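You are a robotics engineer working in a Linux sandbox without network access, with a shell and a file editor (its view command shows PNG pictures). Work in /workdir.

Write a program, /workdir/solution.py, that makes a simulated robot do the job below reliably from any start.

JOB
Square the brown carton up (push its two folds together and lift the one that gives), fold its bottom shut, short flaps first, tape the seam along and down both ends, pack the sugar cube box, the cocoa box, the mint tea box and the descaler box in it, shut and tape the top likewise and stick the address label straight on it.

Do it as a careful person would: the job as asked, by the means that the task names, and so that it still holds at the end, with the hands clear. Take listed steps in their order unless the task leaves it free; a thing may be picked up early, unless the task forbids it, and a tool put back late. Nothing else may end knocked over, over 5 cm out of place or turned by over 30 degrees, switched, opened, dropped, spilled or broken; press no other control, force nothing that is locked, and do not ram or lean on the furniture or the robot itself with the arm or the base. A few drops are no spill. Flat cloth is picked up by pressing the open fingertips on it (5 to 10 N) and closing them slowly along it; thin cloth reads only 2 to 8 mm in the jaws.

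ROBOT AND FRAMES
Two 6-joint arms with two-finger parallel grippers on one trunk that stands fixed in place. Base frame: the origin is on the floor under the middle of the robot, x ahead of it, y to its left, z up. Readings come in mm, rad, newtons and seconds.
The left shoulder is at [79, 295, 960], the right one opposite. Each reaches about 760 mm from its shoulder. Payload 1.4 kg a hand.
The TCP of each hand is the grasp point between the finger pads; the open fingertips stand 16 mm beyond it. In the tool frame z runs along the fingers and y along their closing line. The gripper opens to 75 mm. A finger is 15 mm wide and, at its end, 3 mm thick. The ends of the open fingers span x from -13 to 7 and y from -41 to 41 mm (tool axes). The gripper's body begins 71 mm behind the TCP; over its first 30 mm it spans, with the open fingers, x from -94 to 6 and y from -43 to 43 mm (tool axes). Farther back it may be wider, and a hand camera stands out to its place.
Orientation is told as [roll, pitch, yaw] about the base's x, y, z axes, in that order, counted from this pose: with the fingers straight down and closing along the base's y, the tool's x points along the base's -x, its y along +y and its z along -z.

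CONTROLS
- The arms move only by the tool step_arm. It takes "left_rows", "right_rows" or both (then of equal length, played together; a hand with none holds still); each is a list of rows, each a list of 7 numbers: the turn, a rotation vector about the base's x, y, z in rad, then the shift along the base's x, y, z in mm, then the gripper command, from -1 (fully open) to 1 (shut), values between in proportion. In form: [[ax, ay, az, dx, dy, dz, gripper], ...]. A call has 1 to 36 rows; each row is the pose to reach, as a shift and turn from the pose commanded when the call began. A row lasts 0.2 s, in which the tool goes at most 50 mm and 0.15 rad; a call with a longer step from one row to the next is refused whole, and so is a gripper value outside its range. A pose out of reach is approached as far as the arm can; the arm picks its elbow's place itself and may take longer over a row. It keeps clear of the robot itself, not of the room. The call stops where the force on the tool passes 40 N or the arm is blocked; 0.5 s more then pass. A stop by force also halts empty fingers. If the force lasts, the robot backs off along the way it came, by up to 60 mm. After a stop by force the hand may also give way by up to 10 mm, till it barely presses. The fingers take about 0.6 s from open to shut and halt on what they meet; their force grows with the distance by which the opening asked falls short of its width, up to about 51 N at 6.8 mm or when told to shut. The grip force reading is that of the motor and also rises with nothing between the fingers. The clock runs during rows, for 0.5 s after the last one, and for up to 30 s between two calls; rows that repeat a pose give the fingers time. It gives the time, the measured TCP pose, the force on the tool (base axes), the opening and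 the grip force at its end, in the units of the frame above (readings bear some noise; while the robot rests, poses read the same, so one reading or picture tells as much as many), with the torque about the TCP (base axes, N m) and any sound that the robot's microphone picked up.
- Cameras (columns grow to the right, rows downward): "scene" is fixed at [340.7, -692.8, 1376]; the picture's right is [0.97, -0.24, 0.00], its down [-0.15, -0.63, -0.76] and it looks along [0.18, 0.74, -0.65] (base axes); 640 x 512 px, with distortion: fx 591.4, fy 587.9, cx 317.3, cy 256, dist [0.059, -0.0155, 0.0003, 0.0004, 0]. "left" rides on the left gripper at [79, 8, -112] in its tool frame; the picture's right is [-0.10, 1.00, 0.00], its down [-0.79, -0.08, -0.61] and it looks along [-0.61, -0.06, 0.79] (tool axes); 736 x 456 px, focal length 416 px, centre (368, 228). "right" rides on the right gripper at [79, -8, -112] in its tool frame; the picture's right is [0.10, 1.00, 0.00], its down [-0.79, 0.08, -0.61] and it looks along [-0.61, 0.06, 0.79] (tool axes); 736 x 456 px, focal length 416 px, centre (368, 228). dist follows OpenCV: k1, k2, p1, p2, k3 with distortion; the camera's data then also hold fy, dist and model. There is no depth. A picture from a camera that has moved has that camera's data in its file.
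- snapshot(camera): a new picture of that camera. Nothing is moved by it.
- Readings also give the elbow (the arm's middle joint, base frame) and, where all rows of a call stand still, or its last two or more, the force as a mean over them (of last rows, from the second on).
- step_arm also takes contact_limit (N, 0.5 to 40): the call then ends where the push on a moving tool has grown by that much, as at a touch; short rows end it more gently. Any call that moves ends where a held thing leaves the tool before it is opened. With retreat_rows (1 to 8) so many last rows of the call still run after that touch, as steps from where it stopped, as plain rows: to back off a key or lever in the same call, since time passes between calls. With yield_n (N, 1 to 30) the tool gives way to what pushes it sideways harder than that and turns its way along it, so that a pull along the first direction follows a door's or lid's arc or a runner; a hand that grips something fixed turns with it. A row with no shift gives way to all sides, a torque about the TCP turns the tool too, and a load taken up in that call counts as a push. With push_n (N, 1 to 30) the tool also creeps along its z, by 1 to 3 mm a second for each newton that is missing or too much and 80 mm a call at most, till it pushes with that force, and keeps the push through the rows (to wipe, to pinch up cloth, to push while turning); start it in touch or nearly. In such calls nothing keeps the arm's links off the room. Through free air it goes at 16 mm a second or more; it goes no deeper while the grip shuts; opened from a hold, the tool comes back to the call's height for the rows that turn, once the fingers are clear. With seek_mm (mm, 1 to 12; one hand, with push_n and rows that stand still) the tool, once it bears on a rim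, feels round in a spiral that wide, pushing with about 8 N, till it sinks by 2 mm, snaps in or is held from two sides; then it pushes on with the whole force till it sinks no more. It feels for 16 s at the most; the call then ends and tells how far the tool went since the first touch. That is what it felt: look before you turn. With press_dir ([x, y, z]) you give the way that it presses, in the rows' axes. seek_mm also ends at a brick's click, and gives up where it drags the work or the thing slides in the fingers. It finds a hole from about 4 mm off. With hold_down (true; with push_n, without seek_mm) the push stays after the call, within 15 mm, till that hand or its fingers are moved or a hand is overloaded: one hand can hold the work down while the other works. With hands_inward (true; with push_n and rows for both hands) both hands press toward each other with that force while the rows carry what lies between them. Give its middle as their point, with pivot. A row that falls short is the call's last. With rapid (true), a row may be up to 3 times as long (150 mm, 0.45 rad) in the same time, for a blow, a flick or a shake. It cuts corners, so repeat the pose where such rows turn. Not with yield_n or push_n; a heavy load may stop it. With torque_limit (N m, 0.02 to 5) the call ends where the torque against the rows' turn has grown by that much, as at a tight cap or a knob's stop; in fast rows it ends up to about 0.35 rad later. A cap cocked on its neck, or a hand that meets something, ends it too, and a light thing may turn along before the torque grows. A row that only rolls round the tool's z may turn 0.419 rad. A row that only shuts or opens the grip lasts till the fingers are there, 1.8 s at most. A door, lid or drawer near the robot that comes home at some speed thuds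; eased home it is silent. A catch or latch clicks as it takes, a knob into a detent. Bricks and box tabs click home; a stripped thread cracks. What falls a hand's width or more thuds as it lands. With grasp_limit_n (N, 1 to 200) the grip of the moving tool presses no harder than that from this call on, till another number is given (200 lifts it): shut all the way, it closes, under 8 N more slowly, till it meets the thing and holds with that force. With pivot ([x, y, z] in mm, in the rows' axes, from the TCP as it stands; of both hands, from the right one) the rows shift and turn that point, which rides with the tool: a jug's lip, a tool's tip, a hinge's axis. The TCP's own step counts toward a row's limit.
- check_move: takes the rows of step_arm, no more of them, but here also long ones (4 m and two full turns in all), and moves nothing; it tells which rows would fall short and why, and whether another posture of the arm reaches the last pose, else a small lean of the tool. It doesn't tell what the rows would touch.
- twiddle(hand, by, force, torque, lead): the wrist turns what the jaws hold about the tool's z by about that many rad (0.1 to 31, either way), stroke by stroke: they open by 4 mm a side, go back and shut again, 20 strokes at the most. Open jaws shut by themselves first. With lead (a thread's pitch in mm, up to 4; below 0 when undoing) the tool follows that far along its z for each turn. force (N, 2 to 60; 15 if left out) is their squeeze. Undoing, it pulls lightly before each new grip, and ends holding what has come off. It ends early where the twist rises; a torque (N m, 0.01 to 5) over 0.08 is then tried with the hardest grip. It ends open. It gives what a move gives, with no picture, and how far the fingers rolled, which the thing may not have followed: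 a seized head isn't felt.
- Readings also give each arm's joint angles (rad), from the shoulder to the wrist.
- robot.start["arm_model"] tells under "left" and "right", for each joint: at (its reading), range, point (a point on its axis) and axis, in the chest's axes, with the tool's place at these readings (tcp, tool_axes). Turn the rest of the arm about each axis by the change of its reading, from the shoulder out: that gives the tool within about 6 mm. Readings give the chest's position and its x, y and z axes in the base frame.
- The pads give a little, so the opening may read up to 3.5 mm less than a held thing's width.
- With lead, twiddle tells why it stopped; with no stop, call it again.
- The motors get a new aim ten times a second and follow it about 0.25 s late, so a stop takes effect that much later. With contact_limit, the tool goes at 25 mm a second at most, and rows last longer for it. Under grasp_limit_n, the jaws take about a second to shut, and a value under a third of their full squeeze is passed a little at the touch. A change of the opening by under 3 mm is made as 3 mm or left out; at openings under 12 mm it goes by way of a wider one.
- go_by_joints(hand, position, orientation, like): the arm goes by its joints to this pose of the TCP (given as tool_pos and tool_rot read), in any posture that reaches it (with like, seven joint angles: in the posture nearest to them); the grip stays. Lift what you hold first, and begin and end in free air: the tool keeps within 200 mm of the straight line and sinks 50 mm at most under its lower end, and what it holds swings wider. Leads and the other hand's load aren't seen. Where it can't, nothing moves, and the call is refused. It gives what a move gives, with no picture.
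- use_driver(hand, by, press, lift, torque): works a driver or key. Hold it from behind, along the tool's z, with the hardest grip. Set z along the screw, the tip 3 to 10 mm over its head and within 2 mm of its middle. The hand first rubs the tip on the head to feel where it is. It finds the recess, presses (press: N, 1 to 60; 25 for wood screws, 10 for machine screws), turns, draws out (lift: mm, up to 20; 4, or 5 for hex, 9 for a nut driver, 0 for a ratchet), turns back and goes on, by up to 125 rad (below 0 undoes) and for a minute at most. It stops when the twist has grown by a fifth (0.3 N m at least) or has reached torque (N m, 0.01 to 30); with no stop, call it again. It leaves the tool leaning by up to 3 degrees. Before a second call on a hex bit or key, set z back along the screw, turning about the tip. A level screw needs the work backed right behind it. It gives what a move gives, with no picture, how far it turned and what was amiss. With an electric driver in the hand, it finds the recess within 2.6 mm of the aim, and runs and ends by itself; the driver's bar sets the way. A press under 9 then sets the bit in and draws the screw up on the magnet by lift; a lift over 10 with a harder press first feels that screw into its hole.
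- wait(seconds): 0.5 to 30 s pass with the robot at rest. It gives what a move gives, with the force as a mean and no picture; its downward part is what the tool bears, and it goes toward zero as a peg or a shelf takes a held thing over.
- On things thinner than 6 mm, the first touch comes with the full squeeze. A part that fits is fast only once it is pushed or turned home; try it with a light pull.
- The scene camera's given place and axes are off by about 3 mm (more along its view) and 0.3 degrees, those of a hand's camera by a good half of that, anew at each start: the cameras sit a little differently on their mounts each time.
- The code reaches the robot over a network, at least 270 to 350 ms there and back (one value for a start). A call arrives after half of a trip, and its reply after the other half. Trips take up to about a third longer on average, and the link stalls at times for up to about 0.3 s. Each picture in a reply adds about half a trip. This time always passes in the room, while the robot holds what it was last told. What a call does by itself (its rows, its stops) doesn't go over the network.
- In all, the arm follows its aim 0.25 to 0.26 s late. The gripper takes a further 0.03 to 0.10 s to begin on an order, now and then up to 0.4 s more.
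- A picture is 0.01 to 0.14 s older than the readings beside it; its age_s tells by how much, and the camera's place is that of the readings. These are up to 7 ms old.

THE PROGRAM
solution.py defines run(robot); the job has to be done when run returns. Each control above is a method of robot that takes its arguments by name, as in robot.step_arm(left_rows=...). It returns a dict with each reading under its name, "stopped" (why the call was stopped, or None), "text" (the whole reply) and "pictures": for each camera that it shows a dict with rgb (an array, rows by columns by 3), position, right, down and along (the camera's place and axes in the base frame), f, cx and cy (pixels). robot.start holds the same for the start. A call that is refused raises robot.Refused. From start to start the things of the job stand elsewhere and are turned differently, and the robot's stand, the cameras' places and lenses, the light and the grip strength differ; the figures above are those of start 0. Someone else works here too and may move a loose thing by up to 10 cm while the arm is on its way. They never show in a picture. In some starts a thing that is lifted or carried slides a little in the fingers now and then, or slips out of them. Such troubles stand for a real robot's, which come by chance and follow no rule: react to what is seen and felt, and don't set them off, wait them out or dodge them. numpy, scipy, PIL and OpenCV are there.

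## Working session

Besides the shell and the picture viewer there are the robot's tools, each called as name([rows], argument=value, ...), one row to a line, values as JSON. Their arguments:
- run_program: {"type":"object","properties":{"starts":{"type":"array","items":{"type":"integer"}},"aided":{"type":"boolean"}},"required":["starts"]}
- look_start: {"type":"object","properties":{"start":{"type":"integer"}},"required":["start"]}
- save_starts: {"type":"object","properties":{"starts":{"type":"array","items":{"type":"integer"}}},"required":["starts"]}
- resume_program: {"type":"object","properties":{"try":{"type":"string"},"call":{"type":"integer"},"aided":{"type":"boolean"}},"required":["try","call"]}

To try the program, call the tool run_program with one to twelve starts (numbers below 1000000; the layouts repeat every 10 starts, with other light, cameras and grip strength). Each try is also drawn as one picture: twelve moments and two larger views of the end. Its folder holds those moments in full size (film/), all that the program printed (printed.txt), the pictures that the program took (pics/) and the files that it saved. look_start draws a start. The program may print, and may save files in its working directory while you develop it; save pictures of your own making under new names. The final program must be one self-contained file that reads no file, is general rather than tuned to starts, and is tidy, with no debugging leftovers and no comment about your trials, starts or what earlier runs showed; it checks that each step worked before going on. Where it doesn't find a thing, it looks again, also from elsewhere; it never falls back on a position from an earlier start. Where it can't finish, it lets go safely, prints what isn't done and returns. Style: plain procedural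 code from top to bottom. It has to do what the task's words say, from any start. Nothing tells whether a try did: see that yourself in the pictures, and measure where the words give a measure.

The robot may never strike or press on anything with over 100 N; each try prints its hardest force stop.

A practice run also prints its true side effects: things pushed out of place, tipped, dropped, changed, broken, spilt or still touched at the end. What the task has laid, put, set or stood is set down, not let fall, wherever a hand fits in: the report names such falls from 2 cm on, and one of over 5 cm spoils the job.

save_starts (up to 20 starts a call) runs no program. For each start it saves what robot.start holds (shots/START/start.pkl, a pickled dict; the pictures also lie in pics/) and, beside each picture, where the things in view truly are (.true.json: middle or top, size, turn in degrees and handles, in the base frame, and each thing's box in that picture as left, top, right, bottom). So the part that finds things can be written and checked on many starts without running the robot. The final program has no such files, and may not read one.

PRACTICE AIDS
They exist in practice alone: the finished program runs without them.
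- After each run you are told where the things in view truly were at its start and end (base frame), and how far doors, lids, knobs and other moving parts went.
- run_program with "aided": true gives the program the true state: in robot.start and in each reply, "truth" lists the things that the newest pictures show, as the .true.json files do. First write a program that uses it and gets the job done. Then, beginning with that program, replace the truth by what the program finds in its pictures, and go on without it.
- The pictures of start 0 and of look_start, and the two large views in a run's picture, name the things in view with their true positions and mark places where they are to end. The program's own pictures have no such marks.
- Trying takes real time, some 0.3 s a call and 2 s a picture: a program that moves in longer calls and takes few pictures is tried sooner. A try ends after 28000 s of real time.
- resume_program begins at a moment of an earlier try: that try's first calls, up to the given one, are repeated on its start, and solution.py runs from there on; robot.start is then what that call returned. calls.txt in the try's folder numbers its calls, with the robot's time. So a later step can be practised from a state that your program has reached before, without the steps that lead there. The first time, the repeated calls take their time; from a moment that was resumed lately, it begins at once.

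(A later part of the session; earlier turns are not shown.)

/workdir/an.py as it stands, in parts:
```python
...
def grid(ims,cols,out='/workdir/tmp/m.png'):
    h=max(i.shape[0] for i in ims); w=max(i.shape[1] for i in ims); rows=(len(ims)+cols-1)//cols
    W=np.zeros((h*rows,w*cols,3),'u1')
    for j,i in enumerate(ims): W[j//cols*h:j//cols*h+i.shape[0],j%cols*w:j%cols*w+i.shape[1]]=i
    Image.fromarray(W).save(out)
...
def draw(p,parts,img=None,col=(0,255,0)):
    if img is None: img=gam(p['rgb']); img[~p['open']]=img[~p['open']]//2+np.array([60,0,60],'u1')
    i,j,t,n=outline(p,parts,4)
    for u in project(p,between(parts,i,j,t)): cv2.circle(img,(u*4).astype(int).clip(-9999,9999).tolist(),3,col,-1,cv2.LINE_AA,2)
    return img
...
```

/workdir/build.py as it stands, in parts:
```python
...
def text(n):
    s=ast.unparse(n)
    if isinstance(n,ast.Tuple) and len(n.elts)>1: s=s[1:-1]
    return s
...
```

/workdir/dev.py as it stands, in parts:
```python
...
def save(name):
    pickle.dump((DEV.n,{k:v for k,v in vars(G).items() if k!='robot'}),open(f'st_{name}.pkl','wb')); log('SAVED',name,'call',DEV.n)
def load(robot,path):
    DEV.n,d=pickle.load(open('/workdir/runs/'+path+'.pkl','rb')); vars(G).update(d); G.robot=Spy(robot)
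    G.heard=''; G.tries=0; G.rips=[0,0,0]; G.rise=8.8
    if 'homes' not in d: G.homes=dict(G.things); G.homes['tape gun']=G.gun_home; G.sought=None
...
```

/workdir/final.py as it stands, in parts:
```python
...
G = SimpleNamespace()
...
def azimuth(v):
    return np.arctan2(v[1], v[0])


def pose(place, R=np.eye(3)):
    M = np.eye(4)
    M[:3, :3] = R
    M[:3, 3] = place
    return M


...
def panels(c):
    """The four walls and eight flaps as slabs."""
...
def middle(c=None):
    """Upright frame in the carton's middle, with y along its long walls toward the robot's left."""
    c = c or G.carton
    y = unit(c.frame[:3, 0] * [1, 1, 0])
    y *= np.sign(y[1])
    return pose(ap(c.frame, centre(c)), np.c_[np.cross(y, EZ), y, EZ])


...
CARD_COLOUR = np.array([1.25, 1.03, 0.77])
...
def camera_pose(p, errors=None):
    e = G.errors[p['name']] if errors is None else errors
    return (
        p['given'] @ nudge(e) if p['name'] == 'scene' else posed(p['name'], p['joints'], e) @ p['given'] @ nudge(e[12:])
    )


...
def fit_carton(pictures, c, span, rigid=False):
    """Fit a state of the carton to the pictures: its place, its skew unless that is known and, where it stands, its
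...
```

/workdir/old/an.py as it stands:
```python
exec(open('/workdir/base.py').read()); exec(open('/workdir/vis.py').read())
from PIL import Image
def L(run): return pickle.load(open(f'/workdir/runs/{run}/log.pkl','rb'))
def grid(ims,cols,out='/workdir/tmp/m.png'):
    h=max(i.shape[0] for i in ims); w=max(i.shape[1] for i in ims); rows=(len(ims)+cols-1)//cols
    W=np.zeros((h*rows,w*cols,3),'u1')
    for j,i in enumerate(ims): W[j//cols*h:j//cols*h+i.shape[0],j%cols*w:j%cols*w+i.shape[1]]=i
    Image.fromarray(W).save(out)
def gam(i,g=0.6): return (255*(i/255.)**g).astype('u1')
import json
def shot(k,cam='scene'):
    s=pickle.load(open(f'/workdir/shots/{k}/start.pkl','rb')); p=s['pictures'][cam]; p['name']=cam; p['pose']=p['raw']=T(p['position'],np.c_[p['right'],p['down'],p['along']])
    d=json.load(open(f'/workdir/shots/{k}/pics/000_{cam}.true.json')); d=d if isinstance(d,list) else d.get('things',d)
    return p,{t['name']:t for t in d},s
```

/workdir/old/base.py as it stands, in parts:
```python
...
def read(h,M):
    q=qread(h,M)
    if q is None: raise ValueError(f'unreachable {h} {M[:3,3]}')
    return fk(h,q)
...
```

```bash
cd /workdir; cat > pv.py <<'EOF'
import sys,glob
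from PIL import Image,ImageDraw
import numpy as np
run=sys.argv[1]; lo,hi=int(sys.argv[2]),int(sys.argv[3]); cams=sys.argv[4].split(',') if len(sys.argv)>4 else ['scene']; f=float(sys.argv[5]) if len(sys.argv)>5 else 0.6
fs=[p for p in sorted(glob.glob(f'runs/{run}/pics/*.png')) if lo<=int(p.split('/')[-1].split('_')[0])<=hi and p[:-4].split('_')[-1] in cams]
ims=[]
for p in fs:
    i=Image.open(p).convert('RGB'); a=(255*(np.array(i)/255.)**0.7).astype('u1'); i=Image.fromarray(a).resize((int(i.width*f),int(i.height*f))); ImageDraw.Draw(i).text((3,3),p.split('/')[-1],fill=(255,255,0)); ims.append(i)
w=max(i.width for i in ims); h=max(i.height for i in ims); c=min(len(ims),max(1,1600//w)); W=Image.new('RGB',(w*c,h*((len(ims)+c-1)//c)))
for k,i in enumerate(ims): W.paste(i,(k%c*w,k//c*h))
W.save('tmp/m.png'); print(len(ims))
EOF
python3 pv.py 159_start1004 100 165 scene,left,right 0.52; ls runs/159_start1004/film
```

```text
12
00_0s.png
01_26s.png
02_77s.png
03_112s.png
04_165s.png
05_231s.png
06_318s.png
07_375s.png
08_435s.png
09_494s.png
10_552s.png
11_610s.png
```

View /workdir/tmp/m.png

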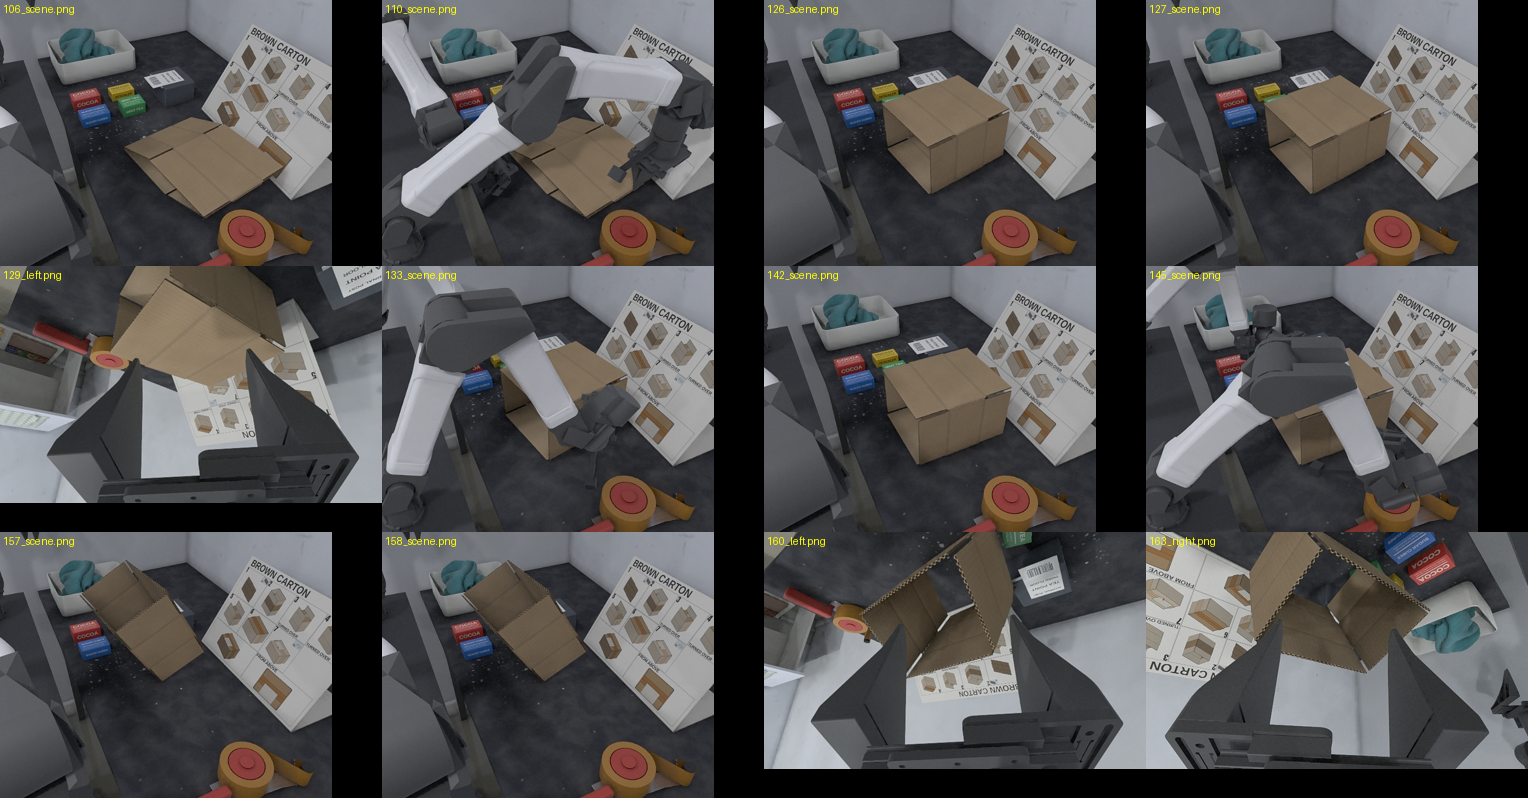

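```bash
cd /workdir; python3 pv.py 159_start1005 115 215 scene 0.5; sed -n 104,200p runs/159_start1005/calls.txt | awk '{printf "%s:%s%s ", $1,$2,($4=="snapshot"?"S":($4=="wait"?"W":""))}'
```

```text
14
104:240.8 105:242.7 106:245.2 107:249.9 108:254.1 109:274.9W 110:281.0 111:284.4 112:297.1 113:300.5 114:300.8S 115:310.4 116:315.0 117:315.3S 118:316.8 119:318.1 120:319.6 121:321.6 122:329.7 123:332.0 124:334.7 125:336.2 126:338.2 127:343.6 128:348.9 129:349.3S 130:355.7 131:361.1 132:361.4S 133:363.9 134:365.1 135:366.4 136:369.4 137:372.9 138:377.6 139:408.4W 140:412.1 141:414.4 142:419.7 143:425.1 144:425.4S 145:426.6S 146:428.3S 147:435.7 148:441.1 149:441.4S 150:443.2 151:444.5 152:445.7 153:448.8 154:452.1 155:456.8 156:487.6W 157:491.2 158:493.6 159:498.3 160:503.7 161:504.0S 162:510.2 163:514.8 164:515.1S 165:517.1 166:518.3 167:519.5 168:522.4 169:530.6 170:532.0 171:534.7 172:541.1 173:546.5 174:546.9S 175:552.2 176:558.3 177:558.7S 178:560.6 179:561.9 180:563.2 181:564.5 182:567.1 183:568.4 184:569.8 185:571.0 186:572.2 187:573.9 188:575.2 189:576.5 190:577.8 191:580.0 192:587.1 193:590.9W 194:594.2 195:596.1 196:598.5 197:601.6 198:607.7 199:614.1 200:614.4S 
```

View /workdir/tmp/m.png

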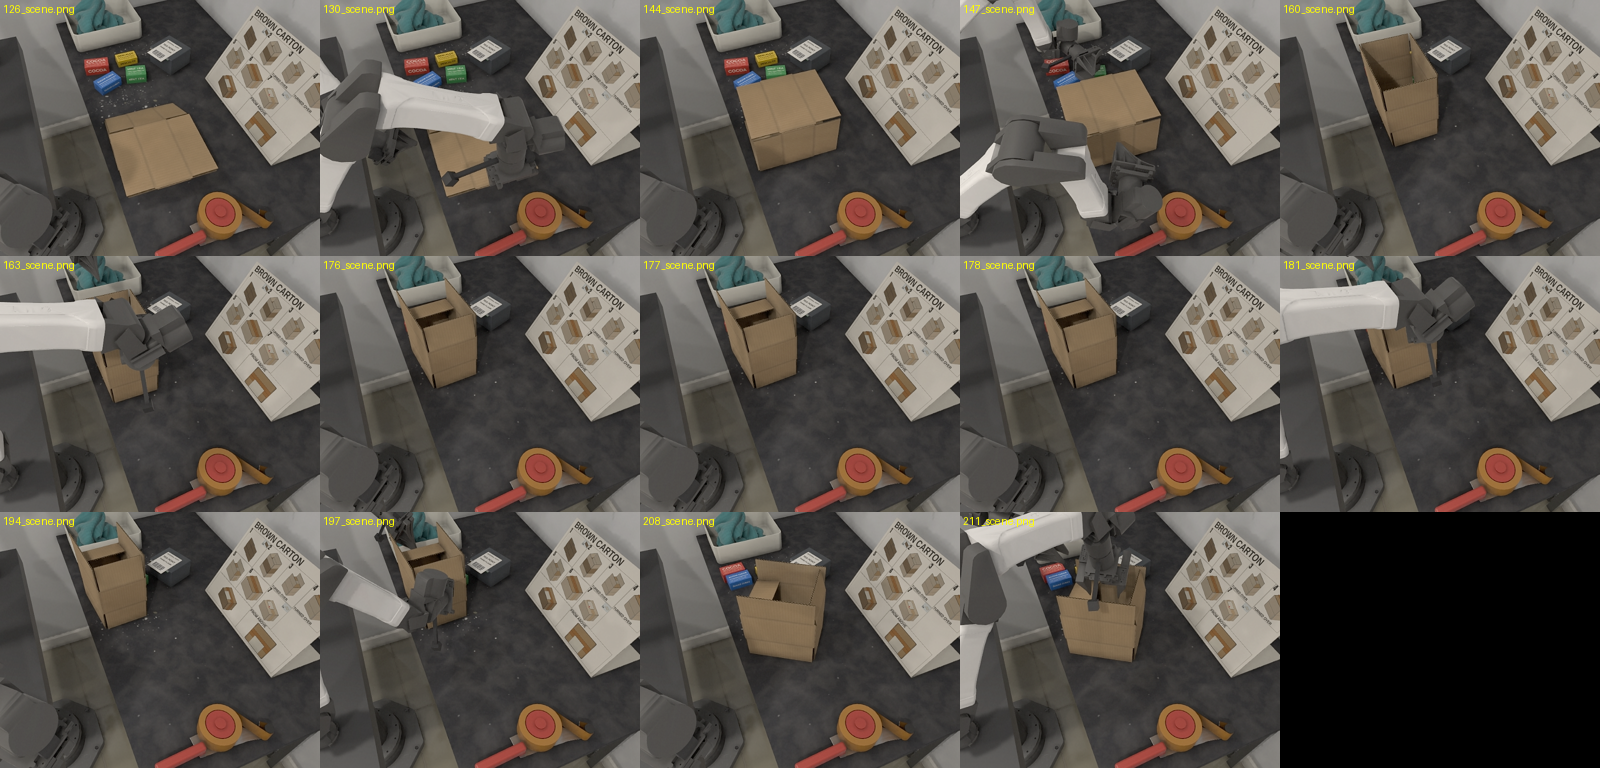

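```bash
cd /workdir; grep -n -A22 "^def best" final.py; grep -n -A50 "^def tumble(" final.py; cat build.py | head -70
```

```text
1407:def best(options, ratings):
1408-    """The first of the options whose ratings all reach 1, or else the one whose worst rating is highest."""
1409-    top, choice = -np.inf, None
1410-    for option in options:
1411-        worst = 1.0
1412-        for rating in ratings(option):
1413-            worst = min(worst, rating)
1414-            if worst < top + 0.04:
1415-                break
1416-        else:
1417-            top, choice = worst, option
1418-        if top > 0.95:
1419-            break
1420-    return choice
1421-
1422-
1423-def surroundings(*spared):
1424-    """Points of all the things but the carton."""
1425-    return cloud([part for name in G.things if name not in spared for part in solids(name)], 15)
1426-
1427-
1428-def reachable(h, *poses):
1429-    margin = room(h, *poses)
1927:def tumble(to_lie):
1928-    """Turn the carton over by a quarter between the hands: from lying on to its top flaps, or from there to lying."""
1929-    if lying(G.carton) == to_lie:
1930-        return
1931-    grab = GRAB[to_lie]
1932-    points = surroundings()
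1933-
1934-    def holdable(M):
1935-        yield from spaced(panels(placed(M)), points, 6)
1936-        for h in SIDE:
1937-            yield from fitness(h, 36, [clamp_pose(h, M, 0, grab, 20), clamp_pose(h, M, 0, grab, 0, 9)], points)
1938-        yield 1 - max(0, abs(azimuth(M[:3, 0])) - 0.4) * 3
1939-
1940-    station(places(500, -30, middle()[2, 3], [90]), holdable)
1941-    if G.carton.skew < rad(70):
1942-        overbend()
1943-    M = middle()
1944-
1945-    def ratings(N):
1946-        end = N @ pose([0, 0, 0], Ry(PI / 2))
1947-        yield from spaced(panels(placed(end)), points)
1948-        for h in SIDE:
1949-            yield from fitness(h, 36, [clamp_pose(h, end, PI / 2, grab, 14)], points)
1950-        for h in SIDE:
1951-            yield from fitness(h, 36, (clamp_pose(h, *at, grab, 0, 9) for at in tumble_way(M, N)[:2:-3]), points)
1952-
1953-    way = tumble_way(M, best(places(*((480, -20, 828) if to_lie else (435, -20, 877)), [90]), ratings))
1954-    expect(placed(shift(way[-1][0], EZ * 2)))
1955-
1956-    def both(way, *how):
1957-        return {h: [clamp_pose(h, *at, grab, *how) for at in way] for h in SIDE}
1958-
1959-    travel({'left': 36, 'right': 36}, **{h: clamp_pose(h, M, 0, grab, 20) for h in SIDE})
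1960-    confirm_carton()
1961-    move(15, **both([(M, 0)], 8))
1962-    settle('left', 'right')
1963-    move(4, **both([(M, 0)]))
1964-    move(8, hold=2, **both([(M, 0)], 0, 9))
1965-    span = norm(ap(here('left'), NAIL) - ap(here('right'), NAIL))
1966-    require(abs(span - 216) < 22, 'the hands do not hold the carton')
1967-    move(10, **both(way[:-1], 0, 9))
1968-    move(4, hold=2, **both(way[-1:], 0, 9))
1969-    move(8, **both(way[-1:]))
1970-    move(8, **both([way[-1], way[-2]], 14))
1971-    review(*G.outcomes, G.carton)
1972-    require(lying(G.carton) == to_lie, 'the carton has not turned over')
1973-
1974-
1975-def stand_pose(M, N, t, back=0.0):
1976-    """The left hand on the upper long flap of the carton, on its way from lying at M to standing at N."""
1977-    A = blend(M, N @ pose([0, 0, 0], Ry(PI / 2)), t)
"""core + sight + steps + main -> final.py, without the development hooks and laid out in the usual way."""
import ast,io,re,sys,tokenize
WIDTH=120
src=''.join(open(f'/workdir/{f}.py').read() for f in('core','sight','steps','main'))
src=re.sub(r'(?m)^( *)(#.*)$',lambda m: f'{m[1]}COMMENT({m[2]!r})',src)
def is_call(n,*names): return isinstance(n,ast.Expr) and isinstance(n.value,ast.Call) and isinstance(n.value.func,ast.Name) and n.value.func.id in names
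def is_dev(n):
    if is_call(n,'log','compare','keep_picture'): return True
    if isinstance(n,(ast.Assign,ast.AugAssign)): return ast.unparse(n).startswith('DEV.')
    return isinstance(n,ast.If) and not n.orelse and all(map(is_dev,n.body))
def strip(n):
    for field in('body','orelse','handlers'):
        part=getattr(n,field,None)
        if isinstance(part,list):
            part[:]=[c for c in part if not is_dev(c)]
            for c in part: strip(c)
tree=ast.parse(src); strip(tree)
def tokens(s):
    out=[]
    for m in re.finditer(r"""f?'(?:[^'\\]|\\.)*'|f?"(?:[^"\\]|\\.)*"|\d+\.?\d*(?:e[-+]\d+)?|\w+|\*\*|[<>=!]=|//|\S""",s): out.append((m[0],m.start(),m.end()))
    return out
def top(s):
    """Tokens outside all brackets, and the spans of the outermost brackets."""
    flat=[]; spans=[]; d=0
    for t,a,b in tokens(s):
        if t in'([{' :
            if d==0: first=a
            d+=1
        elif t in')]}':
            d-=1
            if d==0: spans.append((first,a))
        elif d==0: flat.append((t,a,b))
    return flat,spans
def cuts(s):
    """Places where a bracketed text may be cut, of the loosest binding kind that it has, and whether they are commas."""
    flat,_=top(s); words=[t for t,_,_ in flat]
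    if 'for' in words:
        k=words.index('for'); return [a for t,a,b in flat[k:] if t in('for','if') and a],False
    commas=[]; lam=False
    for t,a,b in flat:
        if t=='lambda': lam=True
        elif t==':': lam=False
        elif t==',' and not lam: commas.append(b)
    if commas: return commas,True
    for kind in(('if','else'),('or',),('and',),('<','>','<=','>=','==','!='),('|','&'),('+','-'),('*','/','@')):
        at=[a for t,a,b in flat if t in kind and s[a-1:a]==' ' and s[b:b+1]==' ']
        if at: return at,False
    return [],False
def inner(s,pad,end=''):
    """Lines for the text between brackets."""
    if len(pad+s+end)<=WIDTH: return [pad+s+end]
    at,commas=cuts(s)
    at=[a for a in at if 0<a<len(s)]
    if not at: return bracket(s+end,pad)
    parts=[s[a:b].strip() for a,b in zip([0]+at,at+[len(s)])]; parts[-1]+=end or ','*(commas and not parts[-1].endswith(','))
    if commas and max(map(len,parts))<=22:
        lines=[pad+parts[0]]
        for p in parts[1:]:
            if len(lines[-1])+1+len(p)<=WIDTH: lines[-1]+=' '+p
            else: lines.append(pad+p)
        return lines
    return [l for p in parts for l in([pad+p] if len(pad+p)<=WIDTH else inner(p[:-1],pad,',') if p.endswith(',') else inner(p,pad))]
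def bracket(s,pad):
    """Open the bracket that holds most."""
    spans=[(a,b) for a,b in top(s)[1] if b>a+1]; options=[]
    for a,b in spans:
        body=s[a+1:b]; head,tail=pad+s[:a+1],pad+s[b:]
        if s[a]=='(' and body[0] in'([{' and top(body)[1]==[(0,len(body)-1)] and body[0]!='(' and len(pad+body)+4>WIDTH: head+=body[0]; tail=pad+body[-1]+s[b:]; body=body[1:-1]
        lines=[head]+inner(body,pad+'    ')+[tail]; options.append((sum(max(0,len(l)-WIDTH) for l in lines),-len(body),lines))
    return min(options)[2] if options else [pad+s]
```

```bash
cd /workdir; for d in runs/155_start* runs/154_start9[45] runs/153_start8[45]; do echo $d $(awk '/^== 4 /,/^== 5 /' $d/dbg.txt | grep -v fold_lean | grep -E "SEE carton|best of" | cut -c1-60 | tr '\n' '|'); done
```

```text
runs/155_start100 best of rated 1.00 @3 tumble.<locals>.ratings| SEE carton [504. -49. 828.] 87 sk 93 [0 0 0 0 0 0 0 0] err| SEE carton [431. -22. 877.] 90 sk 90 [-1 -2 1 3 0 0 0|
runs/155_start101 best of rated 1.00 @16 tumble.<locals>.ratings| SEE carton [496. -20. 828.] 83 sk 91 [0 0 0 0 0 0 0 0] err| SEE carton [421. -20. 877.] 89 sk 91 [-1 -1 1 2 0 0 0|
runs/155_start102 best of rated 1.00 @15 tumble.<locals>.ratings| SEE carton [487. 12. 828.] 93 sk 90 [0 0 0 0 0 0 0 0] err| SEE carton [434. -9. 877.] 91 sk 88 [0 2 0 1 0 0 0 0]|
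runs/155_start103 best of rated 1.00 @14 tumble.<locals>.holdable| best of rated 0.87 @7 shove_postures.<locals>.<lambda>| best of rated 0.90 @28 shove_postures.<locals>.on_the_way| best of rated 1.00 @1 shove_postures.<locals>.<lambda>| best of rated 1.00 @1 shove_postures.<locals>.on_the_way| SEE carton [458. -87. 828.] 96 sk 90 [0 0 0 0 0 0 0 0] err| SEE carton [484. -78. 828.] 91 sk 90 [0 0 0 0 0 0 0 0]| best of rated 0.81 @21 tumble.<locals>.ratings| SEE carton [483. -78. 828.] 91 sk 90 [0 0 0 0 0 0 0 0] err| SEE carton [450. -25. 877.] 94 sk 86 [-1 0 1 2 0 0 0|
runs/155_start104 best of rated 0.45 @13 tumble.<locals>.holdable| best of rated 0.75 @3 shove_postures.<locals>.<lambda>| best of rated 0.82 @7 shove_postures.<locals>.on_the_way| best of rated 1.00 @1 shove_postures.<locals>.<lambda>| best of rated 1.00 @3 shove_postures.<locals>.on_the_way| SEE carton [ 485. -112. 828.] 99 sk 93 [0 0 0 0 0 0 0 0] | SEE carton [ 453. -102. 828.] 90 sk 93 [0 0 0 0 0 0 0 0] | best of rated 0.54 @12 tumble.<locals>.ratings| SEE carton [ 453. -102. 828.] 90 sk 93 [0 0 0 0 0 0 0 0] | SEE carton [421. -8. 877.] 93 sk 87 [-1 0 2 2 0 0 0|
runs/155_start105 best of rated 1.00 @3 tumble.<locals>.ratings| SEE carton [499. -85. 828.] 91 sk 90 [0 0 0 0 0 0 0 0] err| SEE carton [499. -85. 828.] 91 sk 90 [0 0 0 0 0 0 0 0] err| SEE carton [435. -23. 877.] 92 sk 88 [0 0 0 3 0 0 0 0] err|
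runs/155_start106 best of rated 1.00 @3 tumble.<locals>.ratings| SEE carton [505. -62. 828.] 87 sk 93 [0 0 0 0 0 0 0 0] err| SEE carton [437. -19. 877.] 90 sk 91 [-2 -1 2 2 0 0 0|
runs/155_start107 best of rated 0.81 @17 tumble.<locals>.holdable| best of rated 0.87 @7 shove_postures.<locals>.<lambda>| best of rated 0.84 @5 shove_postures.<locals>.on_the_way| best of rated 1.00 @1 shove_postures.<locals>.<lambda>| best of rated 1.00 @1 shove_postures.<locals>.on_the_way| SEE carton [480. -92. 828.] 86 sk 90 [0 0 0 0 0 0 0 0] err| SEE carton [ 557. -106. 828.] 92 sk 90 [0 0 0 0 0 0 0 0]| best of rated 0.63 @12 tumble.<locals>.ratings| SEE carton [ 557. -106. 828.] 92 sk 90 [0 0 0 0 0 0 0 0] | SEE carton [436. -22. 877.] 91 sk 88 [-1 3 1 2 0 0 0|
runs/155_start108 best of rated 1.00 @14 tumble.<locals>.holdable| best of rated 1.00 @3 shove_postures.<locals>.<lambda>| best of rated 1.00 @1 shove_postures.<locals>.on_the_way| best of rated 1.00 @1 shove_postures.<locals>.<lambda>| best of rated 1.00 @10 shove_postures.<locals>.on_the_way| SEE carton [500. -29. 828.] 98 sk 90 [0 0 0 0 0 0 0 0] err| SEE carton [500. -29. 828.] 98 sk 90 [0 0 0 0 0 0 0 0] err| SEE carton [469. -61. 828.] 89 sk 90 [0 0 0 0 0 0 0 0]| best of rated 1.00 @14 tumble.<locals>.ratings| SEE carton [469. -61. 828.] 89 sk 90 [0 0 0 0 0 0 0 0] err| SEE carton [407. -24. 877.] 91 sk 89 [0 0 0 1 0 0 0 0]|
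runs/155_start109 best of rated 1.00 @3 tumble.<locals>.ratings| SEE carton [483. -39. 828.] 94 sk 90 [0 0 0 0 0 0 0 0] err| SEE carton [429. -25. 877.] 93 sk 85 [0 0 0 1 0 0 0 0] err|
runs/155_start90 best of rated 1.00 @3 tumble.<locals>.ratings| SEE carton [507. -57. 828.] 86 sk 90 [0 0 0 0 0 0 0 0] err| SEE carton [434. -21. 877.] 93 sk 87 [-1 0 2 2 0 0 0|
runs/155_start91 best of rated 1.00 @15 tumble.<locals>.ratings| SEE carton [483. -14. 828.] 86 sk 90 [0 0 0 0 0 0 0 0] err| SEE carton [483. -14. 828.] 86 sk 90 [0 0 0 0 0 0 0 0] err| SEE carton [482. -22. 828.] 86 sk 90 [0 0 0 0 0 0 0 0]| best of rated 1.00 @15 tumble.<locals>.ratings| SEE carton [483. -14. 828.] 86 sk 90 [0 0 0 0 0 0 0 0] err| SEE carton [483. -14. 828.] 86 sk 90 [0 0 0 0 0 0 0 0] err| SEE carton [432. -9. 877.] 90 sk 90 [0 0 0 3 0 0 0 0]|
runs/154_start94 best of rated 0.58 @13 tumble.<locals>.holdable| best of rated 0.93 @5 shove_postures.<locals>.<lambda>| best of rated 0.87 @7 shove_postures.<locals>.on_the_way| best of rated 1.00 @1 shove_postures.<locals>.<lambda>| best of rated 1.00 @3 shove_postures.<locals>.on_the_way| SEE carton [474. -83. 828.] 100 sk 90 [0 0 0 0 0 0 0 0] er| SEE carton [454. -91. 828.] 90 sk 91 [0 0 0 0 0 0 0 0]| best of rated 0.77 @23 tumble.<locals>.ratings| SEE carton [453. -90. 828.] 90 sk 91 [0 0 0 0 0 0 0 0] err| SEE carton [403. -5. 877.] 91 sk 88 [-1 -2 1 2 0 0 0|
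runs/154_start95 best of rated 1.00 @3 tumble.<locals>.ratings| SEE carton [494. -88. 828.] 90 sk 93 [0 0 0 0 0 0 0 0] err| SEE carton [438. -24. 877.] 91 sk 89 [-1 -4 2 2 0 0 0|
runs/153_start84 best of rated 0.51 @14 tumble.<locals>.holdable| best of rated 0.75 @5 shove_postures.<locals>.<lambda>| best of rated 0.83 @3 shove_postures.<locals>.on_the_way| best of rated 1.00 @1 shove_postures.<locals>.<lambda>| best of rated 1.00 @3 shove_postures.<locals>.on_the_way| SEE carton [ 487. -115. 828.] 98 sk 93 [0 0 0 0 0 0 0 0] | SEE carton [ 454. -101. 828.] 90 sk 93 [0 0 0 0 0 0 0 0]| best of rated 0.48 @12 tumble.<locals>.ratings| SEE carton [ 454. -101. 828.] 90 sk 93 [0 0 0 0 0 0 0 0] | SEE carton [422. -7. 877.] 93 sk 86 [-1 -1 1 2 0 0 0|
runs/153_start85 best of rated 1.00 @18 tumble.<locals>.ratings| SEE carton [522. -92. 828.] 88 sk 90 [0 0 0 0 0 0 0 0] err| SEE carton [522. -92. 828.] 88 sk 90 [0 0 0 0 0 0 0 0] err| SEE carton [433. -19. 877.] 94 sk 85 [0 0 0 2 0 0 0 0]|
```

```bash
cd /workdir; cat > pd.py <<'EOF'
exec(open('an.py').read())
def pic(run,name):
    d=json.load(open(f'/workdir/runs/{run}/pics/{name}.json')); d['rgb']=np.array(Image.open(f'/workdir/runs/{run}/pics/{name}.png').convert('RGB')); return d
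EOF
cat runs/159_start1005/pics/160_scene.json; sed -n '/^def snap/,/^def without/p' sight.py; sed -n '/^def placed/,/^def folded/p' sight.py; sed -n '/^def fit_carton/,$p' sight.py
```

```text
{"position": [296.0, -647.0, 1505.0], "right": [0.9226, -0.3857, 0.0], "down": [-0.305, -0.7295, -0.6122], "along": [0.2361, 0.5648, -0.7907], "f": 569.0, "cx": 317.3, "cy": 256.0, "fy": 565.7, "dist": [0.059, -0.0155, 0.0003, 0.0004, 0], "model": "radial", "age_s": 0.091}def snap(name):
    """A new picture, with its camera's true pose and the pixels that the arms leave open."""
    p=G.robot.snapshot(camera=name)['pictures'][name]; p['name']=name; p['given']=pose(p['position'],np.c_[p['right'],p['down'],p['along']])
    if name in SIDE: p['given']=inv(reading(name))@p['given']; p['joints']=joints(name)
    p['pose']=camera_pose(p); grow=9 if name=='scene' else 21
    p['open']=cv2.dilate(sum(arm_shadow(p,h,joints(h)) for h in SIDE),np.ones((grow,grow),'u1'))==0
    keep_picture(p)
    return p
def balanced(p,blur): return cv2.GaussianBlur(p['rgb'].astype('f4'),(0,0),blur)*G.gains[p['name']].astype('f4')
def coloured(p,colour):
    """Where a picture has this colour."""
    image=balanced(p,1.)+0.03; shares=image/image.sum(2,keepdims=True)
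    nearest=cdist(shares.reshape(-1,3),list(HUES.values())).argmin(1).reshape(shares.shape[:2]); names=list(HUES)
    if colour=='white': return (nearest==0)&(image.min(2)>1.25)
    return np.isin(nearest,[names.index(n) for n in(('card','tape') if colour=='card' else(colour,))])
def share(p,colour,parts):
    """How much of what a picture shows of these parts has this colour."""
    inside=(paint(p,parts)>0)&p['open']; return coloured(p,colour)[inside].sum()/(inside.sum()+1)
def outline(p,parts,step):
    """Points along the outline of convex parts: the corners that each lies between, how far along, and its outward normal."""
    corners=np.concatenate(parts); pixels=project(p,corners); first=np.cumsum([0]+[len(part) for part in parts])
    hulls=[a+cv2.convexHull(pixels[a:b].astype('f4'),returnPoints=False)[:,0] for a,b in zip(first,first[1:])]
    i=np.concatenate(hulls); j=np.concatenate([np.roll(hull,-1) for hull in hulls]); run=pixels[j]-pixels[i]
    normals=np.c_[run[:,1],-run[:,0]]/np.maximum(norm(run,axis=1,keepdims=True),1e-9)
    counts=np.rint(norm(corners[j]-corners[i],axis=1)/step).astype(int); edge=np.repeat(np.arange(len(i)),counts)
    t=np.concatenate([(np.arange(n)+0.5)/max(n,1) for n in counts])[:,None]; points=corners[i[edge]]*(1-t)+corners[j[edge]]*t
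    keep=depth(p,points)>40; starts=np.cumsum([0]+[len(hull) for hull in hulls[:-1]])
    for out in(1.5,3,6):
        beyond=(project(p,points)+normals[edge]*out)@normals.T-(normals*pixels[i]).sum(1)
        keep&=np.maximum.reduceat(beyond,starts,axis=1).min(1)>0
    return i[edge][keep],j[edge][keep],t[keep],normals[edge][keep]
def between(parts,i,j,t):
    corners=np.concatenate(parts); return corners[i]*(1-t)+corners[j]*t
def search(pictures,colour,shape,span,step,turns):
    """The slide (dx, dy, turn) at which shape(dx, dy, turn) best frames the colour."""
    maps=[(p,coloured(p,colour)*p['open'],p['open']) for p in pictures]; best=np.zeros(3)
    for span,step,turns in((span,step,turns),(step*1.5,step/2,np.linspace(-1,1,5)*np.ptp(turns)/len(turns))):
        grid=np.array([(x,y,0) for x,y in product(np.arange(-span,span+1,step),repeat=2)]); found=[]
        for turn in best[2]+turns:
            parts=shape(best[0],best[1],turn); score=np.zeros(len(grid))
            for p,mask,seen in maps:
                i,j,t,normals=outline(p,parts,8); some=slice(None,None,1+len(i)//70); points=between(parts,i,j,t)[some]
                if not len(points): continue
                out=normals[some]@p['pose'][:3,:2].T*step*0.8
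                inner,outer=(project(p,grid[:,None]+points+side*out) for side in(-1,1))
                both=lookup(seen,inner)&lookup(seen,outer)
                score+=(both*(lookup(mask,inner)*1.2-0.2-lookup(mask,outer))).mean(1)
            found.append((score.max(),*(best[:2]+grid[score.argmax(),:2]),turn))
        best=np.array(max(found)[1:])
    return best
def edges(contrast,pixels,normals,radius):
    """Along each normal, the place where the contrast falls most steeply, and whether it is an edge."""
    offsets=np.arange(-radius-1,radius+1.1,0.5); at=(pixels[:,None]+normals[:,None]*offsets[:,None]).astype('f4')
    profile=cv2.remap(contrast,at[...,0],at[...,1],cv2.INTER_LINEAR,borderMode=cv2.BORDER_REPLICATE)
    fall=profile[:,:-4]-profile[:,4:]; offsets=offsets[2:-2]
    k=np.clip((fall*(1-0.3*abs(offsets)/radius)).argmax(1),1,len(offsets)-2); a,b,c=(fall[np.arange(len(k)),k+d] for d in(-1,0,1))
    offset=offsets[k]+0.25*np.clip((a-c)/np.minimum(a-2*b+c,-1e-6),-2,2)
    return pixels+normals*offset[:,None],b>0.07
def refine(pictures,colour,shape,start,spread,radii):
    """Fit shape(*x) to the edges in the pictures, x being within about spread of start; the radii of the search are in mm.

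    Returns x, the share of the outline that is in view, the share of that which meets an edge, and how well x is known.
    """
    contrasts=[balanced(p,0.7)@np.float32(CONTRAST[colour]) for p in pictures]; x=np.array(start,float)
    def misfit(x,matches):
        parts=shape(*x); off=np.concatenate([((project(p,between(parts,*where))-edge)*normals).sum(1)/slack for p,where,edge,normals,slack in matches])
        return np.r_[np.sign(off)*np.sqrt(np.log1p(off**2)),(x-start)/spread]
    for radius in radii:
        parts=shape(*x); matches=[]; whole=seen=0; step=np.clip(np.ptp(np.concatenate(parts),axis=0).max()/30,3,7)
        for p,contrast in zip(pictures,contrasts):
            i,j,t,normals=outline(p,parts,step); points=between(parts,i,j,t); pixels=project(p,points); whole+=len(i)
            shown=lookup(p['open'],pixels+normals*3)&lookup(p['open'],pixels-normals*3); seen+=shown.sum()
            if not shown.any(): continue
            reach=max(2.5,radius*p['f']/np.median(depth(p,points)))
            edge,real=edges(contrast,pixels,normals,reach); ok=shown&real&lookup(p['open'],edge)
            matches.append((p,(i[ok],j[ok],t[ok]),edge[ok],normals[ok],reach/4))
        if sum(len(m[2]) for m in matches)<12: return SimpleNamespace(x=x,seen=seen/max(whole,1),agree=0.,known=np.diag(1/np.square(spread)))
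        fit=least_squares(misfit,x,x_scale=spread,max_nfev=12,args=(matches,)); x=fit.x
    return SimpleNamespace(x=x,seen=seen/whole,agree=(abs(fit.fun[:-len(x)])<1.33).sum()/seen,known=fit.jac.T@fit.jac)
def doubt(fit):
    """Standard error of a fitted slide, in mm on a lever of 100 mm."""
    return norm(np.sqrt(np.diag(np.linalg.inv(fit.known))[:3])*[1,1,100])
def without(p,parts): return dict(p,open=p['open']&(cv2.dilate(paint(p,parts),np.ones((5,5),'u1'))==0))
def placed(M,c=None):
    """The carton as it would be with its middle at M."""
    c=c or G.carton; return carton(M@inv(middle(c))@c.frame,c.skew,c.flaps)
def lying(c): return abs(c.frame[2,1])<0.5
def upper_flaps(c):
    """Numbers of the flaps at the upper end of the standing carton: the near and far long one, the left and right short one."""
    first=0 if c.frame[2,1]<0 else 4; at=ap(inv(middle(c)),panels(carton(c.frame,c.skew,np.zeros(8))).mean(1))[4+first:8+first]
    return first+np.array([at[:,0].argmin(),at[:,0].argmax(),at[:,1].argmax(),at[:,1].argmin()])
def folded(flaps,angle,c=None):
def fit_carton(pictures,c,span,rigid=False):
    """Fit a state of the carton to the pictures: its place, its skew unless that is known and, where it stands, its upper flaps."""
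    loose=[] if lying(c) else [flap for flap in upper_flaps(c) if c.flaps[flap]!=SHUT]; place=ap(c.frame,centre(c))
    def state(dx,dy,turn,skew=0.,*bends):
        new=carton(slid(c.frame,dx,dy,turn,centre(c)),max(c.skew+skew,0.03),c.flaps); new.flaps[loose[:len(bends)]]+=bends
        return new
    def shape(*x): return panels(state(*x))
    def cover(x):
        """Card within the outline less all else within it, in square mm."""
        parts=shape(*x); return sum((paint(p,parts)*weight).sum() for p,weight in zip(pictures,weights))/len(pictures)
    pictures=[behind_things(p,place) for p in pictures]
    for p in pictures:
        if p['name']=='scene': p['open']&=~G.drawings
    weights=[(coloured(p,'card')*2.-1)*p['open']*(depth(p,middle()[:3,3])/p['f'])**2 for p in pictures]
    x=max(np.zeros(4),np.r_[search(pictures,'card',shape,span,14,np.linspace(-0.7,0.7,15)),0],key=cover); spread=[30,30,0.3,0.002 if rigid else 0.1]
    if lying(c) and not rigid: x[3]=max(np.arange(-0.4,0.41,0.1),key=lambda skew: cover([*x[:3],skew])-700*abs(skew))
    x=np.r_[refine(pictures,'card',shape,x,spread,(14,7)).x,np.zeros(len(loose))]
    for k,flap in enumerate(loose):
        bends=np.arange(-0.12,0.13,0.03) if c.flaps[flap]==G.carton.flaps[flap] else np.arange(-1.6,2.3,0.03)-c.flaps[flap]
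        support=sum(flap_support(p,state(*x),flap,c.flaps[flap]+bends) for p in pictures)
        x[4+k]=bends[np.argmax(support-np.minimum(100*abs(bends),20+20*abs(bends)))]
        DEV.sup[k]=support
    fit=refine(pictures,'card',shape,x,spread+[0.03]*len(loose),(7,4,2.5))
    fit.carton=state(*fit.x); fit.cover=cover(fit.x); fit.good=fit.agree>0.6 and fit.seen>0.35 and doubt(fit)<3
    log('  carton',[p['name'] for p in pictures],fit.x[:2],np.degrees(fit.x[2:]),'seen %.2f agree %.2f doubt %.1f cover %.0f'%(fit.seen,fit.agree,doubt(fit),fit.cover))
    return fit

#### Looking
# Where things are first looked for, how far round that, and by how much they may be turned.
USUAL={'leaflet':((710,-80),160,0.45),'tape gun':((630,-440),170,0.6),'label':((630,220),170,0.7),**{name:((440,240),240,PI/2) for name in sorted(BOXES,reverse=True)}}
def looking(h,target,heading,elevation,distance,row=110,roll=0.):
    """Tool pose whose camera has the target in this row, above the fingers."""
    along=Rz(heading)@Ry(elevation)@EX; right=Rz(heading)@EY
    R=np.c_[right,np.cross(along,right),along]@Rz(roll)@Rx(np.arctan2(row-228,416))
    return pose(target-along*distance,R)@inv(mount(h))
def overlook(h,target,distance,aside=0.,elevation=1.15):
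    """A picture of the target from a free pose of a hand, or None where there is none."""
    things=obstacles(); heading=azimuth(target-shoulder(h))+aside
    ways=product(np.arange(-1.2,1.21,0.3),np.arange(-0.45,0.31,0.15),(1,1.2,0.85,1.45))
    for turn,rise,scale in sorted(ways,key=lambda way: abs(way[0])*0.4+abs(way[1])+abs(way[2]-1)):
        M=looking(h,target,heading+turn,elevation+rise,distance*scale)
        if room(h,M)>0.1 and M[0,3]>180 and M[2,3]>TABLE+120 and clearances(h,angles(h,M),75,things).min()>25:
            travel(**{h:M},openings={h:75}); return snap(h)
    return None
def glances(h,target,distance):
    """Pictures of the surroundings of a place, each from elsewhere."""
    for offset,aside,scale in(((0,0),0,1),((0,0),0.7,1.3),((80,0),-0.7,1.3),((-80,80),0,1.3),((-80,-80),0,1.3),((80,80),0,1.3)):
        p=overlook(h,target+np.r_[offset,0],distance*scale,aside)
        if p is not None: yield p
def find(name,scene=None):
    """Find a thing in a picture of the scene, or else with a hand's camera."""
    place,span,turn=USUAL[name]; guess=G.things.get(name,pose([*place,TABLE])); h='right' if name in('tape gun','leaflet') else 'left'
    target=ap(guess,np.concatenate(appearance(name)[1]).mean(0)); scene=scene or snap('scene'); M=locate(name,[scene],guess,span,turn)
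    if M is None and name=='tape gun': span,turn=span+50,PI; M=locate(name,[scene],guess,span,turn)
    if M is None:
        for p in glances(h,target,350):
            M=locate(name,[p],guess,span,turn)
            if M is not None: break
    require(M is not None,f'the {name} is not to be seen'); G.things[name]=M; compare(name)
def spot(name,h):
    """Take a thing's place anew from a hand close over it. It must still be about where it was."""
    M=locate(name,[snap(h)],G.things[name],20,0.2); G.sought=name
    require(M is not None and alike(M,G.things[name],25,0.25),f'the {name} is not where it was'); G.things[name]=M; compare(name)
def inspect(name,h,point,distance):
    """Take a thing's place anew from a hand's camera that looks at a point of it."""
    for _ in range(3):
        before=G.things[name]; p=overlook(h,ap(before,point),distance); require(p is not None,f'the {name} is out of reach')
        M=locate(name,[p],before,60,0.45)
        if M is None: park(h); find(name); continue
        G.things[name]=M; compare(name)
        if norm(ap(M,point)-ap(before,point))<40: return
    raise Trouble(f'the {name} is not to be seen from near')
def see_carton(*states,span=130,retreat=True):
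    """Find the carton, which is in one of these states. Where it is hidden and the arms may retreat, look again and from elsewhere."""
    def judge(pictures):
        fit=max((fit_carton(pictures,c,span,not retreat) for c in states),key=lambda fit: fit.cover+2e4*fit.agree)
        if fit.good: G.carton=fit.carton; compare('carton')
        return fit.good
    if judge([snap('scene')]) or not retreat: return
    park(); scene=snap('scene')
    if judge([scene]): return
    for h in SIDE:
        for p in glances(h,ap(states[0].frame,centre(states[0])),450):
            if judge([scene,p]): return
        park(h)
    raise Trouble('the carton is not to be seen')
def confirm_carton():
    """With the hands about to touch it, check that the carton has not been moved meanwhile."""
    scene=snap('scene')
    for span in(0,130):
        fit=fit_carton([scene],G.carton,span,True); same=alike(middle(fit.carton),middle(),8+3*G.tries,0.07+0.02*G.tries); compare('carton',fit.carton)
        if same and fit.agree>0.8 and doubt(fit)<2: return
    require(same or not fit.good and fit.seen<0.5,'the carton is not where it was')
def choose_parking(p):
    """For each arm, the posture out of the way that hides least of the table from the scene camera."""
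    table=paint(p,[block((280,-430,TABLE),(660,330,TABLE+150))])
    postures=[np.r_[swing,bends,PI/2,0] for swing in(-0.9,-1.4,-0.4) for bends in((0,1.7,1.2),(-0.5,2.1,1.2))]
    for h in SIDE: G.park[h]=min(postures,key=lambda q: (arm_shadow(p,h,q)&table).sum()+400*abs(q[0]+0.9))
def survey():
    """Find the flat carton and all the other things."""
    park(); p=snap('scene'); G.drawings=np.zeros_like(p['open']); G.things.clear()
    see_carton(G.carton,span=200); G.carton=flat(G.carton.frame); balance(p,G.carton)
    for name in USUAL: find(name,p)
    G.homes=dict(G.things); G.table_front=np.concatenate([panels(G.carton),*map(solids,BOXES)])[...,0].min()
    G.things['beyond the boxes']=pose([0,max(G.things[name][1,3] for name in BOXES)+95,TABLE])
    drawn=coloured(p,'card')&(paint(p,solids('leaflet'))>0)
    G.drawings=cv2.dilate(drawn.astype('u1'),np.ones((5,5),'u1'))>0
def balance(p,c):
    """Set a camera's colours by the card."""
    G.gains[p['name']]=CARD_COLOUR/np.median(p['rgb'][(paint(p,panels(c))>0)&p['open']],0)

#### Calibration
# Expected size of an arm's errors: six joint offsets, then shift and turn of its base and of its camera.
ARM_SPREAD=np.array([2.5,6,6,8,6,8,10,5,4,1.5,3,1.5,2,2,3,0.8,0.8,0.8])
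SCENE_SPREAD=np.array([3,3,6,1,1,1])
def aloft(h,q):
    """Whether a hand is well above all that stands on the table, and over the middle of it."""
    points=ap(forward(h,q),np.concatenate(hand_parts(75)))
    return points[:,2].min()>TABLE+100 and 170<points[:,0].min() and points[:,0].max()<630 and (points[:,1]*SIDE[h]).min()>-280
def calibration_views(h,p,count):
    """Postures from which a hand's camera sees the flat carton, chosen to tell most about the arm's errors."""
    random=np.random.default_rng(1); parts=panels(G.carton); options=[]
    for _ in range(4000):
        target=ap(G.carton.frame,[*random.uniform([0,-70],[150,70]),0])
        turn,*way=random.uniform([-1.7,0.7,230,70,-0.9],[1.7,1.7,430,150,0.9])
        M=looking(h,target,azimuth(target-shoulder(h))+turn,*way)
        if room(h,M)<0.12 or not aloft(h,angles(h,M)): continue
        q=angles(h,M); view=dict(p,pose=M@mount(h)); i,j,t,normals=outline(view,parts,20); points=between(parts,i,j,t); pixels=project(view,points)
        shown=lookup(p['open'],pixels)
        def moved(camera): return ((project(dict(p,pose=camera),points)-pixels)*normals).sum(1)[shown]
        own=np.array([moved(view['pose']@nudge(d)) for d in np.eye(6)])
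        if shown.mean()<0.4 or np.linalg.eigvalsh(own@own.T)[0]<0.04: continue
        effect=np.array([moved(posed(h,q,G.errors[h]+d)@mount(h)@nudge(d[12:])) for d in np.diag(ARM_SPREAD)/10])
        options.append((q,effect@effect.T*3))
        if len(options)==80: break
    known=np.eye(18); chosen=[]
    for _ in range(min(count,len(options))):
        q,gain=options.pop(np.argmax([np.linalg.slogdet(known+gain)[1] for _,gain in options])); known=known+gain; chosen.append(q)
    return chosen
def resect(p,radii):
    """A camera's pose in the flat carton's frame from one picture, with the weights that it deserves; or None."""
    given=inv(G.carton.frame)@p['pose']; parts=panels(flat(np.eye(4)))
    fit=refine([p],'card',lambda *x: ap(p['pose']@inv(given@nudge(x)),parts),np.zeros(6),[40]*6,radii)
    if fit.agree<0.7: return None
    noise=np.linalg.inv(fit.known)*(2.5/4)**-2+np.diag([.5,.5,.5,1,1,1])*(0.02 if p['name']=='scene' else 0.3)
    return p,given@nudge(fit.x),np.linalg.cholesky(np.linalg.inv(noise)).T*0.6
def adjust(sightings):
    """Fit the errors of both arms and of the scene camera, and the carton's place, to all the sightings."""
    def misfit(x):
        errors=dict(zip(('left','right','scene'),np.split(x[:42],[18,36]))); back=inv(slid(G.carton.frame,*x[42:44],x[44]/200)); terms=[]
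        for p,seen,weights in sightings:
            E=inv(seen)@back@camera_pose(p,errors[p['name']]); terms.append(weights@np.r_[E[:3,3],rotvec(E[:3,:3])*200])
        return np.concatenate(terms+[x/np.r_[ARM_SPREAD,ARM_SPREAD,SCENE_SPREAD,30,30,30]])
    fit=least_squares(misfit,np.r_[G.errors['left'],G.errors['right'],G.errors['scene'],0,0,0],loss='cauchy' if len(sightings)>6 else 'soft_l1',f_scale=2.5,max_nfev=15); x=fit.x
    G.errors=dict(zip(('left','right','scene'),np.split(x[:42],[18,36]))); G.carton=flat(slid(G.carton.frame,*x[42:44],x[44]/200))
    for h in SIDE: G.aim[h]=posed(h,G.q[h])
    log('  adjust',len(sightings),'rms %.2f'%np.sqrt(np.mean(fit.fun**2)))
def calibrate():
    """Learn where the arms and cameras truly are by looking at the flat carton from many postures."""
    G.errors={'left':np.zeros(18),'right':np.zeros(18),'scene':np.zeros(6)}; park(); first=snap('scene')
    darkest=first['rgb'].min(2); G.gains['scene']=2.25/np.median(first['rgb'][darkest>np.percentile(darkest,93)],0)
    G.carton=flat(pose([470,-30,TABLE],Rz(-PI/2))); G.carton=flat(fit_carton([first],G.carton,200).carton.frame)
    sightings=[s for s in[resect(first,(6,4,2.5))] if s]
    if not sightings: see_carton(G.carton,span=200); G.carton=flat(G.carton.frame)
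    balance(first,G.carton)
    for h in('right','left'):
        views=calibration_views(h,snap(h),12); before=len(sightings); log('  views',len(views))
        while views:
            q=views.pop(np.argmin([abs(q-G.q[h]).max() for q in views]))
            if not all(aloft(h,between) for between in np.linspace(G.q[h],q,10)): travel(**{h:posed(h,np.array([0.3,0.2,1.5,1.2,PI/2,0]))})
            travel(**{h:posed(h,q)}); p=snap(h)
            if len(sightings)==before: balance(p,G.carton)
            sighting=resect(p,(40,24,12,6,3,2))
            if sighting:
                sightings.append(sighting); balance(p,G.carton)
                if len(sightings)-before<4: adjust(sightings)
        park(h); require(len(sightings)-before>=6,f'the {h} camera did not find the carton often enough'); adjust(sightings)
    fit=fit_carton([snap('scene')],G.carton,130); log('  errors',G.errors)
    require(not fit.good or alike(fit.carton.frame,G.carton.frame,8,0.04),'the carton has been moved')
```

```bash
cd /workdir; cat > t1.py <<'EOF'
exec(open('pd.py').read())
DEV.n,s=pickle.load(open('runs/154_start95/st_4.pkl','rb')); vars(G).update(s); G.tries=0
c0=G.carton; print(middle()[:3,3])
ims=[]
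for run,name in(('159_start1005','160_scene'),('159_start1005','176_scene'),('159_start1005','194_scene'),('159_start1005','208_scene'),('159_start1004','157_scene')):
    p=pic(run,name); p['name']='scene'; p['given']=pose(p['position'],np.c_[p['right'],p['down'],p['along']]); G.errors['scene']=np.zeros(6); p['pose']=camera_pose(p); p['open']=np.ones((512,640),bool)
    G.carton=c0
    img=draw(p,panels(c0),col=(255,0,0))
    G.gains['scene']=CARD_COLOUR/np.median(p['rgb'][200:240,260:280].reshape(-1,3),0) if name=='160_scene' else G.gains['scene']
    fit=fit_carton([p],c0,200); print(middle(fit.carton)[:3,3],np.degrees(azimuth(middle(fit.carton)[:3,1])))
    ims.append(draw(p,panels(fit.carton),img))
grid([i[0:400,60:480] for i in ims],3)
EOF
python3 t1.py
```

```text
[438.4 -24.4 877. ]
  carton ['scene'] [-5.1  6.6] [ 0.7 -1.7 -0.  -0.2  0.9 -0.2] seen 1.00 agree 0.95 doubt 0.6 cover 59901
[433.2 -20.  877. ] 91.40634122459963
  carton ['scene'] [ 6.7 64.2] [ 5.1 -2.8  0.1 -1.2  4.1 -0.9] seen 1.00 agree 0.97 doubt 0.6 cover 42319
[445.3  36.2 877. ] 95.89546814811003
  carton ['scene'] [  2.2 138.2] [ 4.5 -1.8 -0.4 -1.   1.2 -2.8] seen 1.00 agree 0.90 doubt 0.7 cover 36857
[440.7 111.5 877. ] 95.25078356780708
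  carton ['scene'] [ 45.9 -62.1] [56.3 -1.7 -0.5 -0.3 -0.1 -2.6] seen 1.00 agree 0.84 doubt 0.4 cover 64842
[486.1 -87.7 877. ] 147.04009391902528
  carton ['scene'] [ 60.  116.2] [  7.  -18.4   1.7  -1.   -0.1   1.7] seen 1.00 agree 0.22 doubt 1.9 cover 22763
[497.5  67.8 877. ] 97.79714103654791
```

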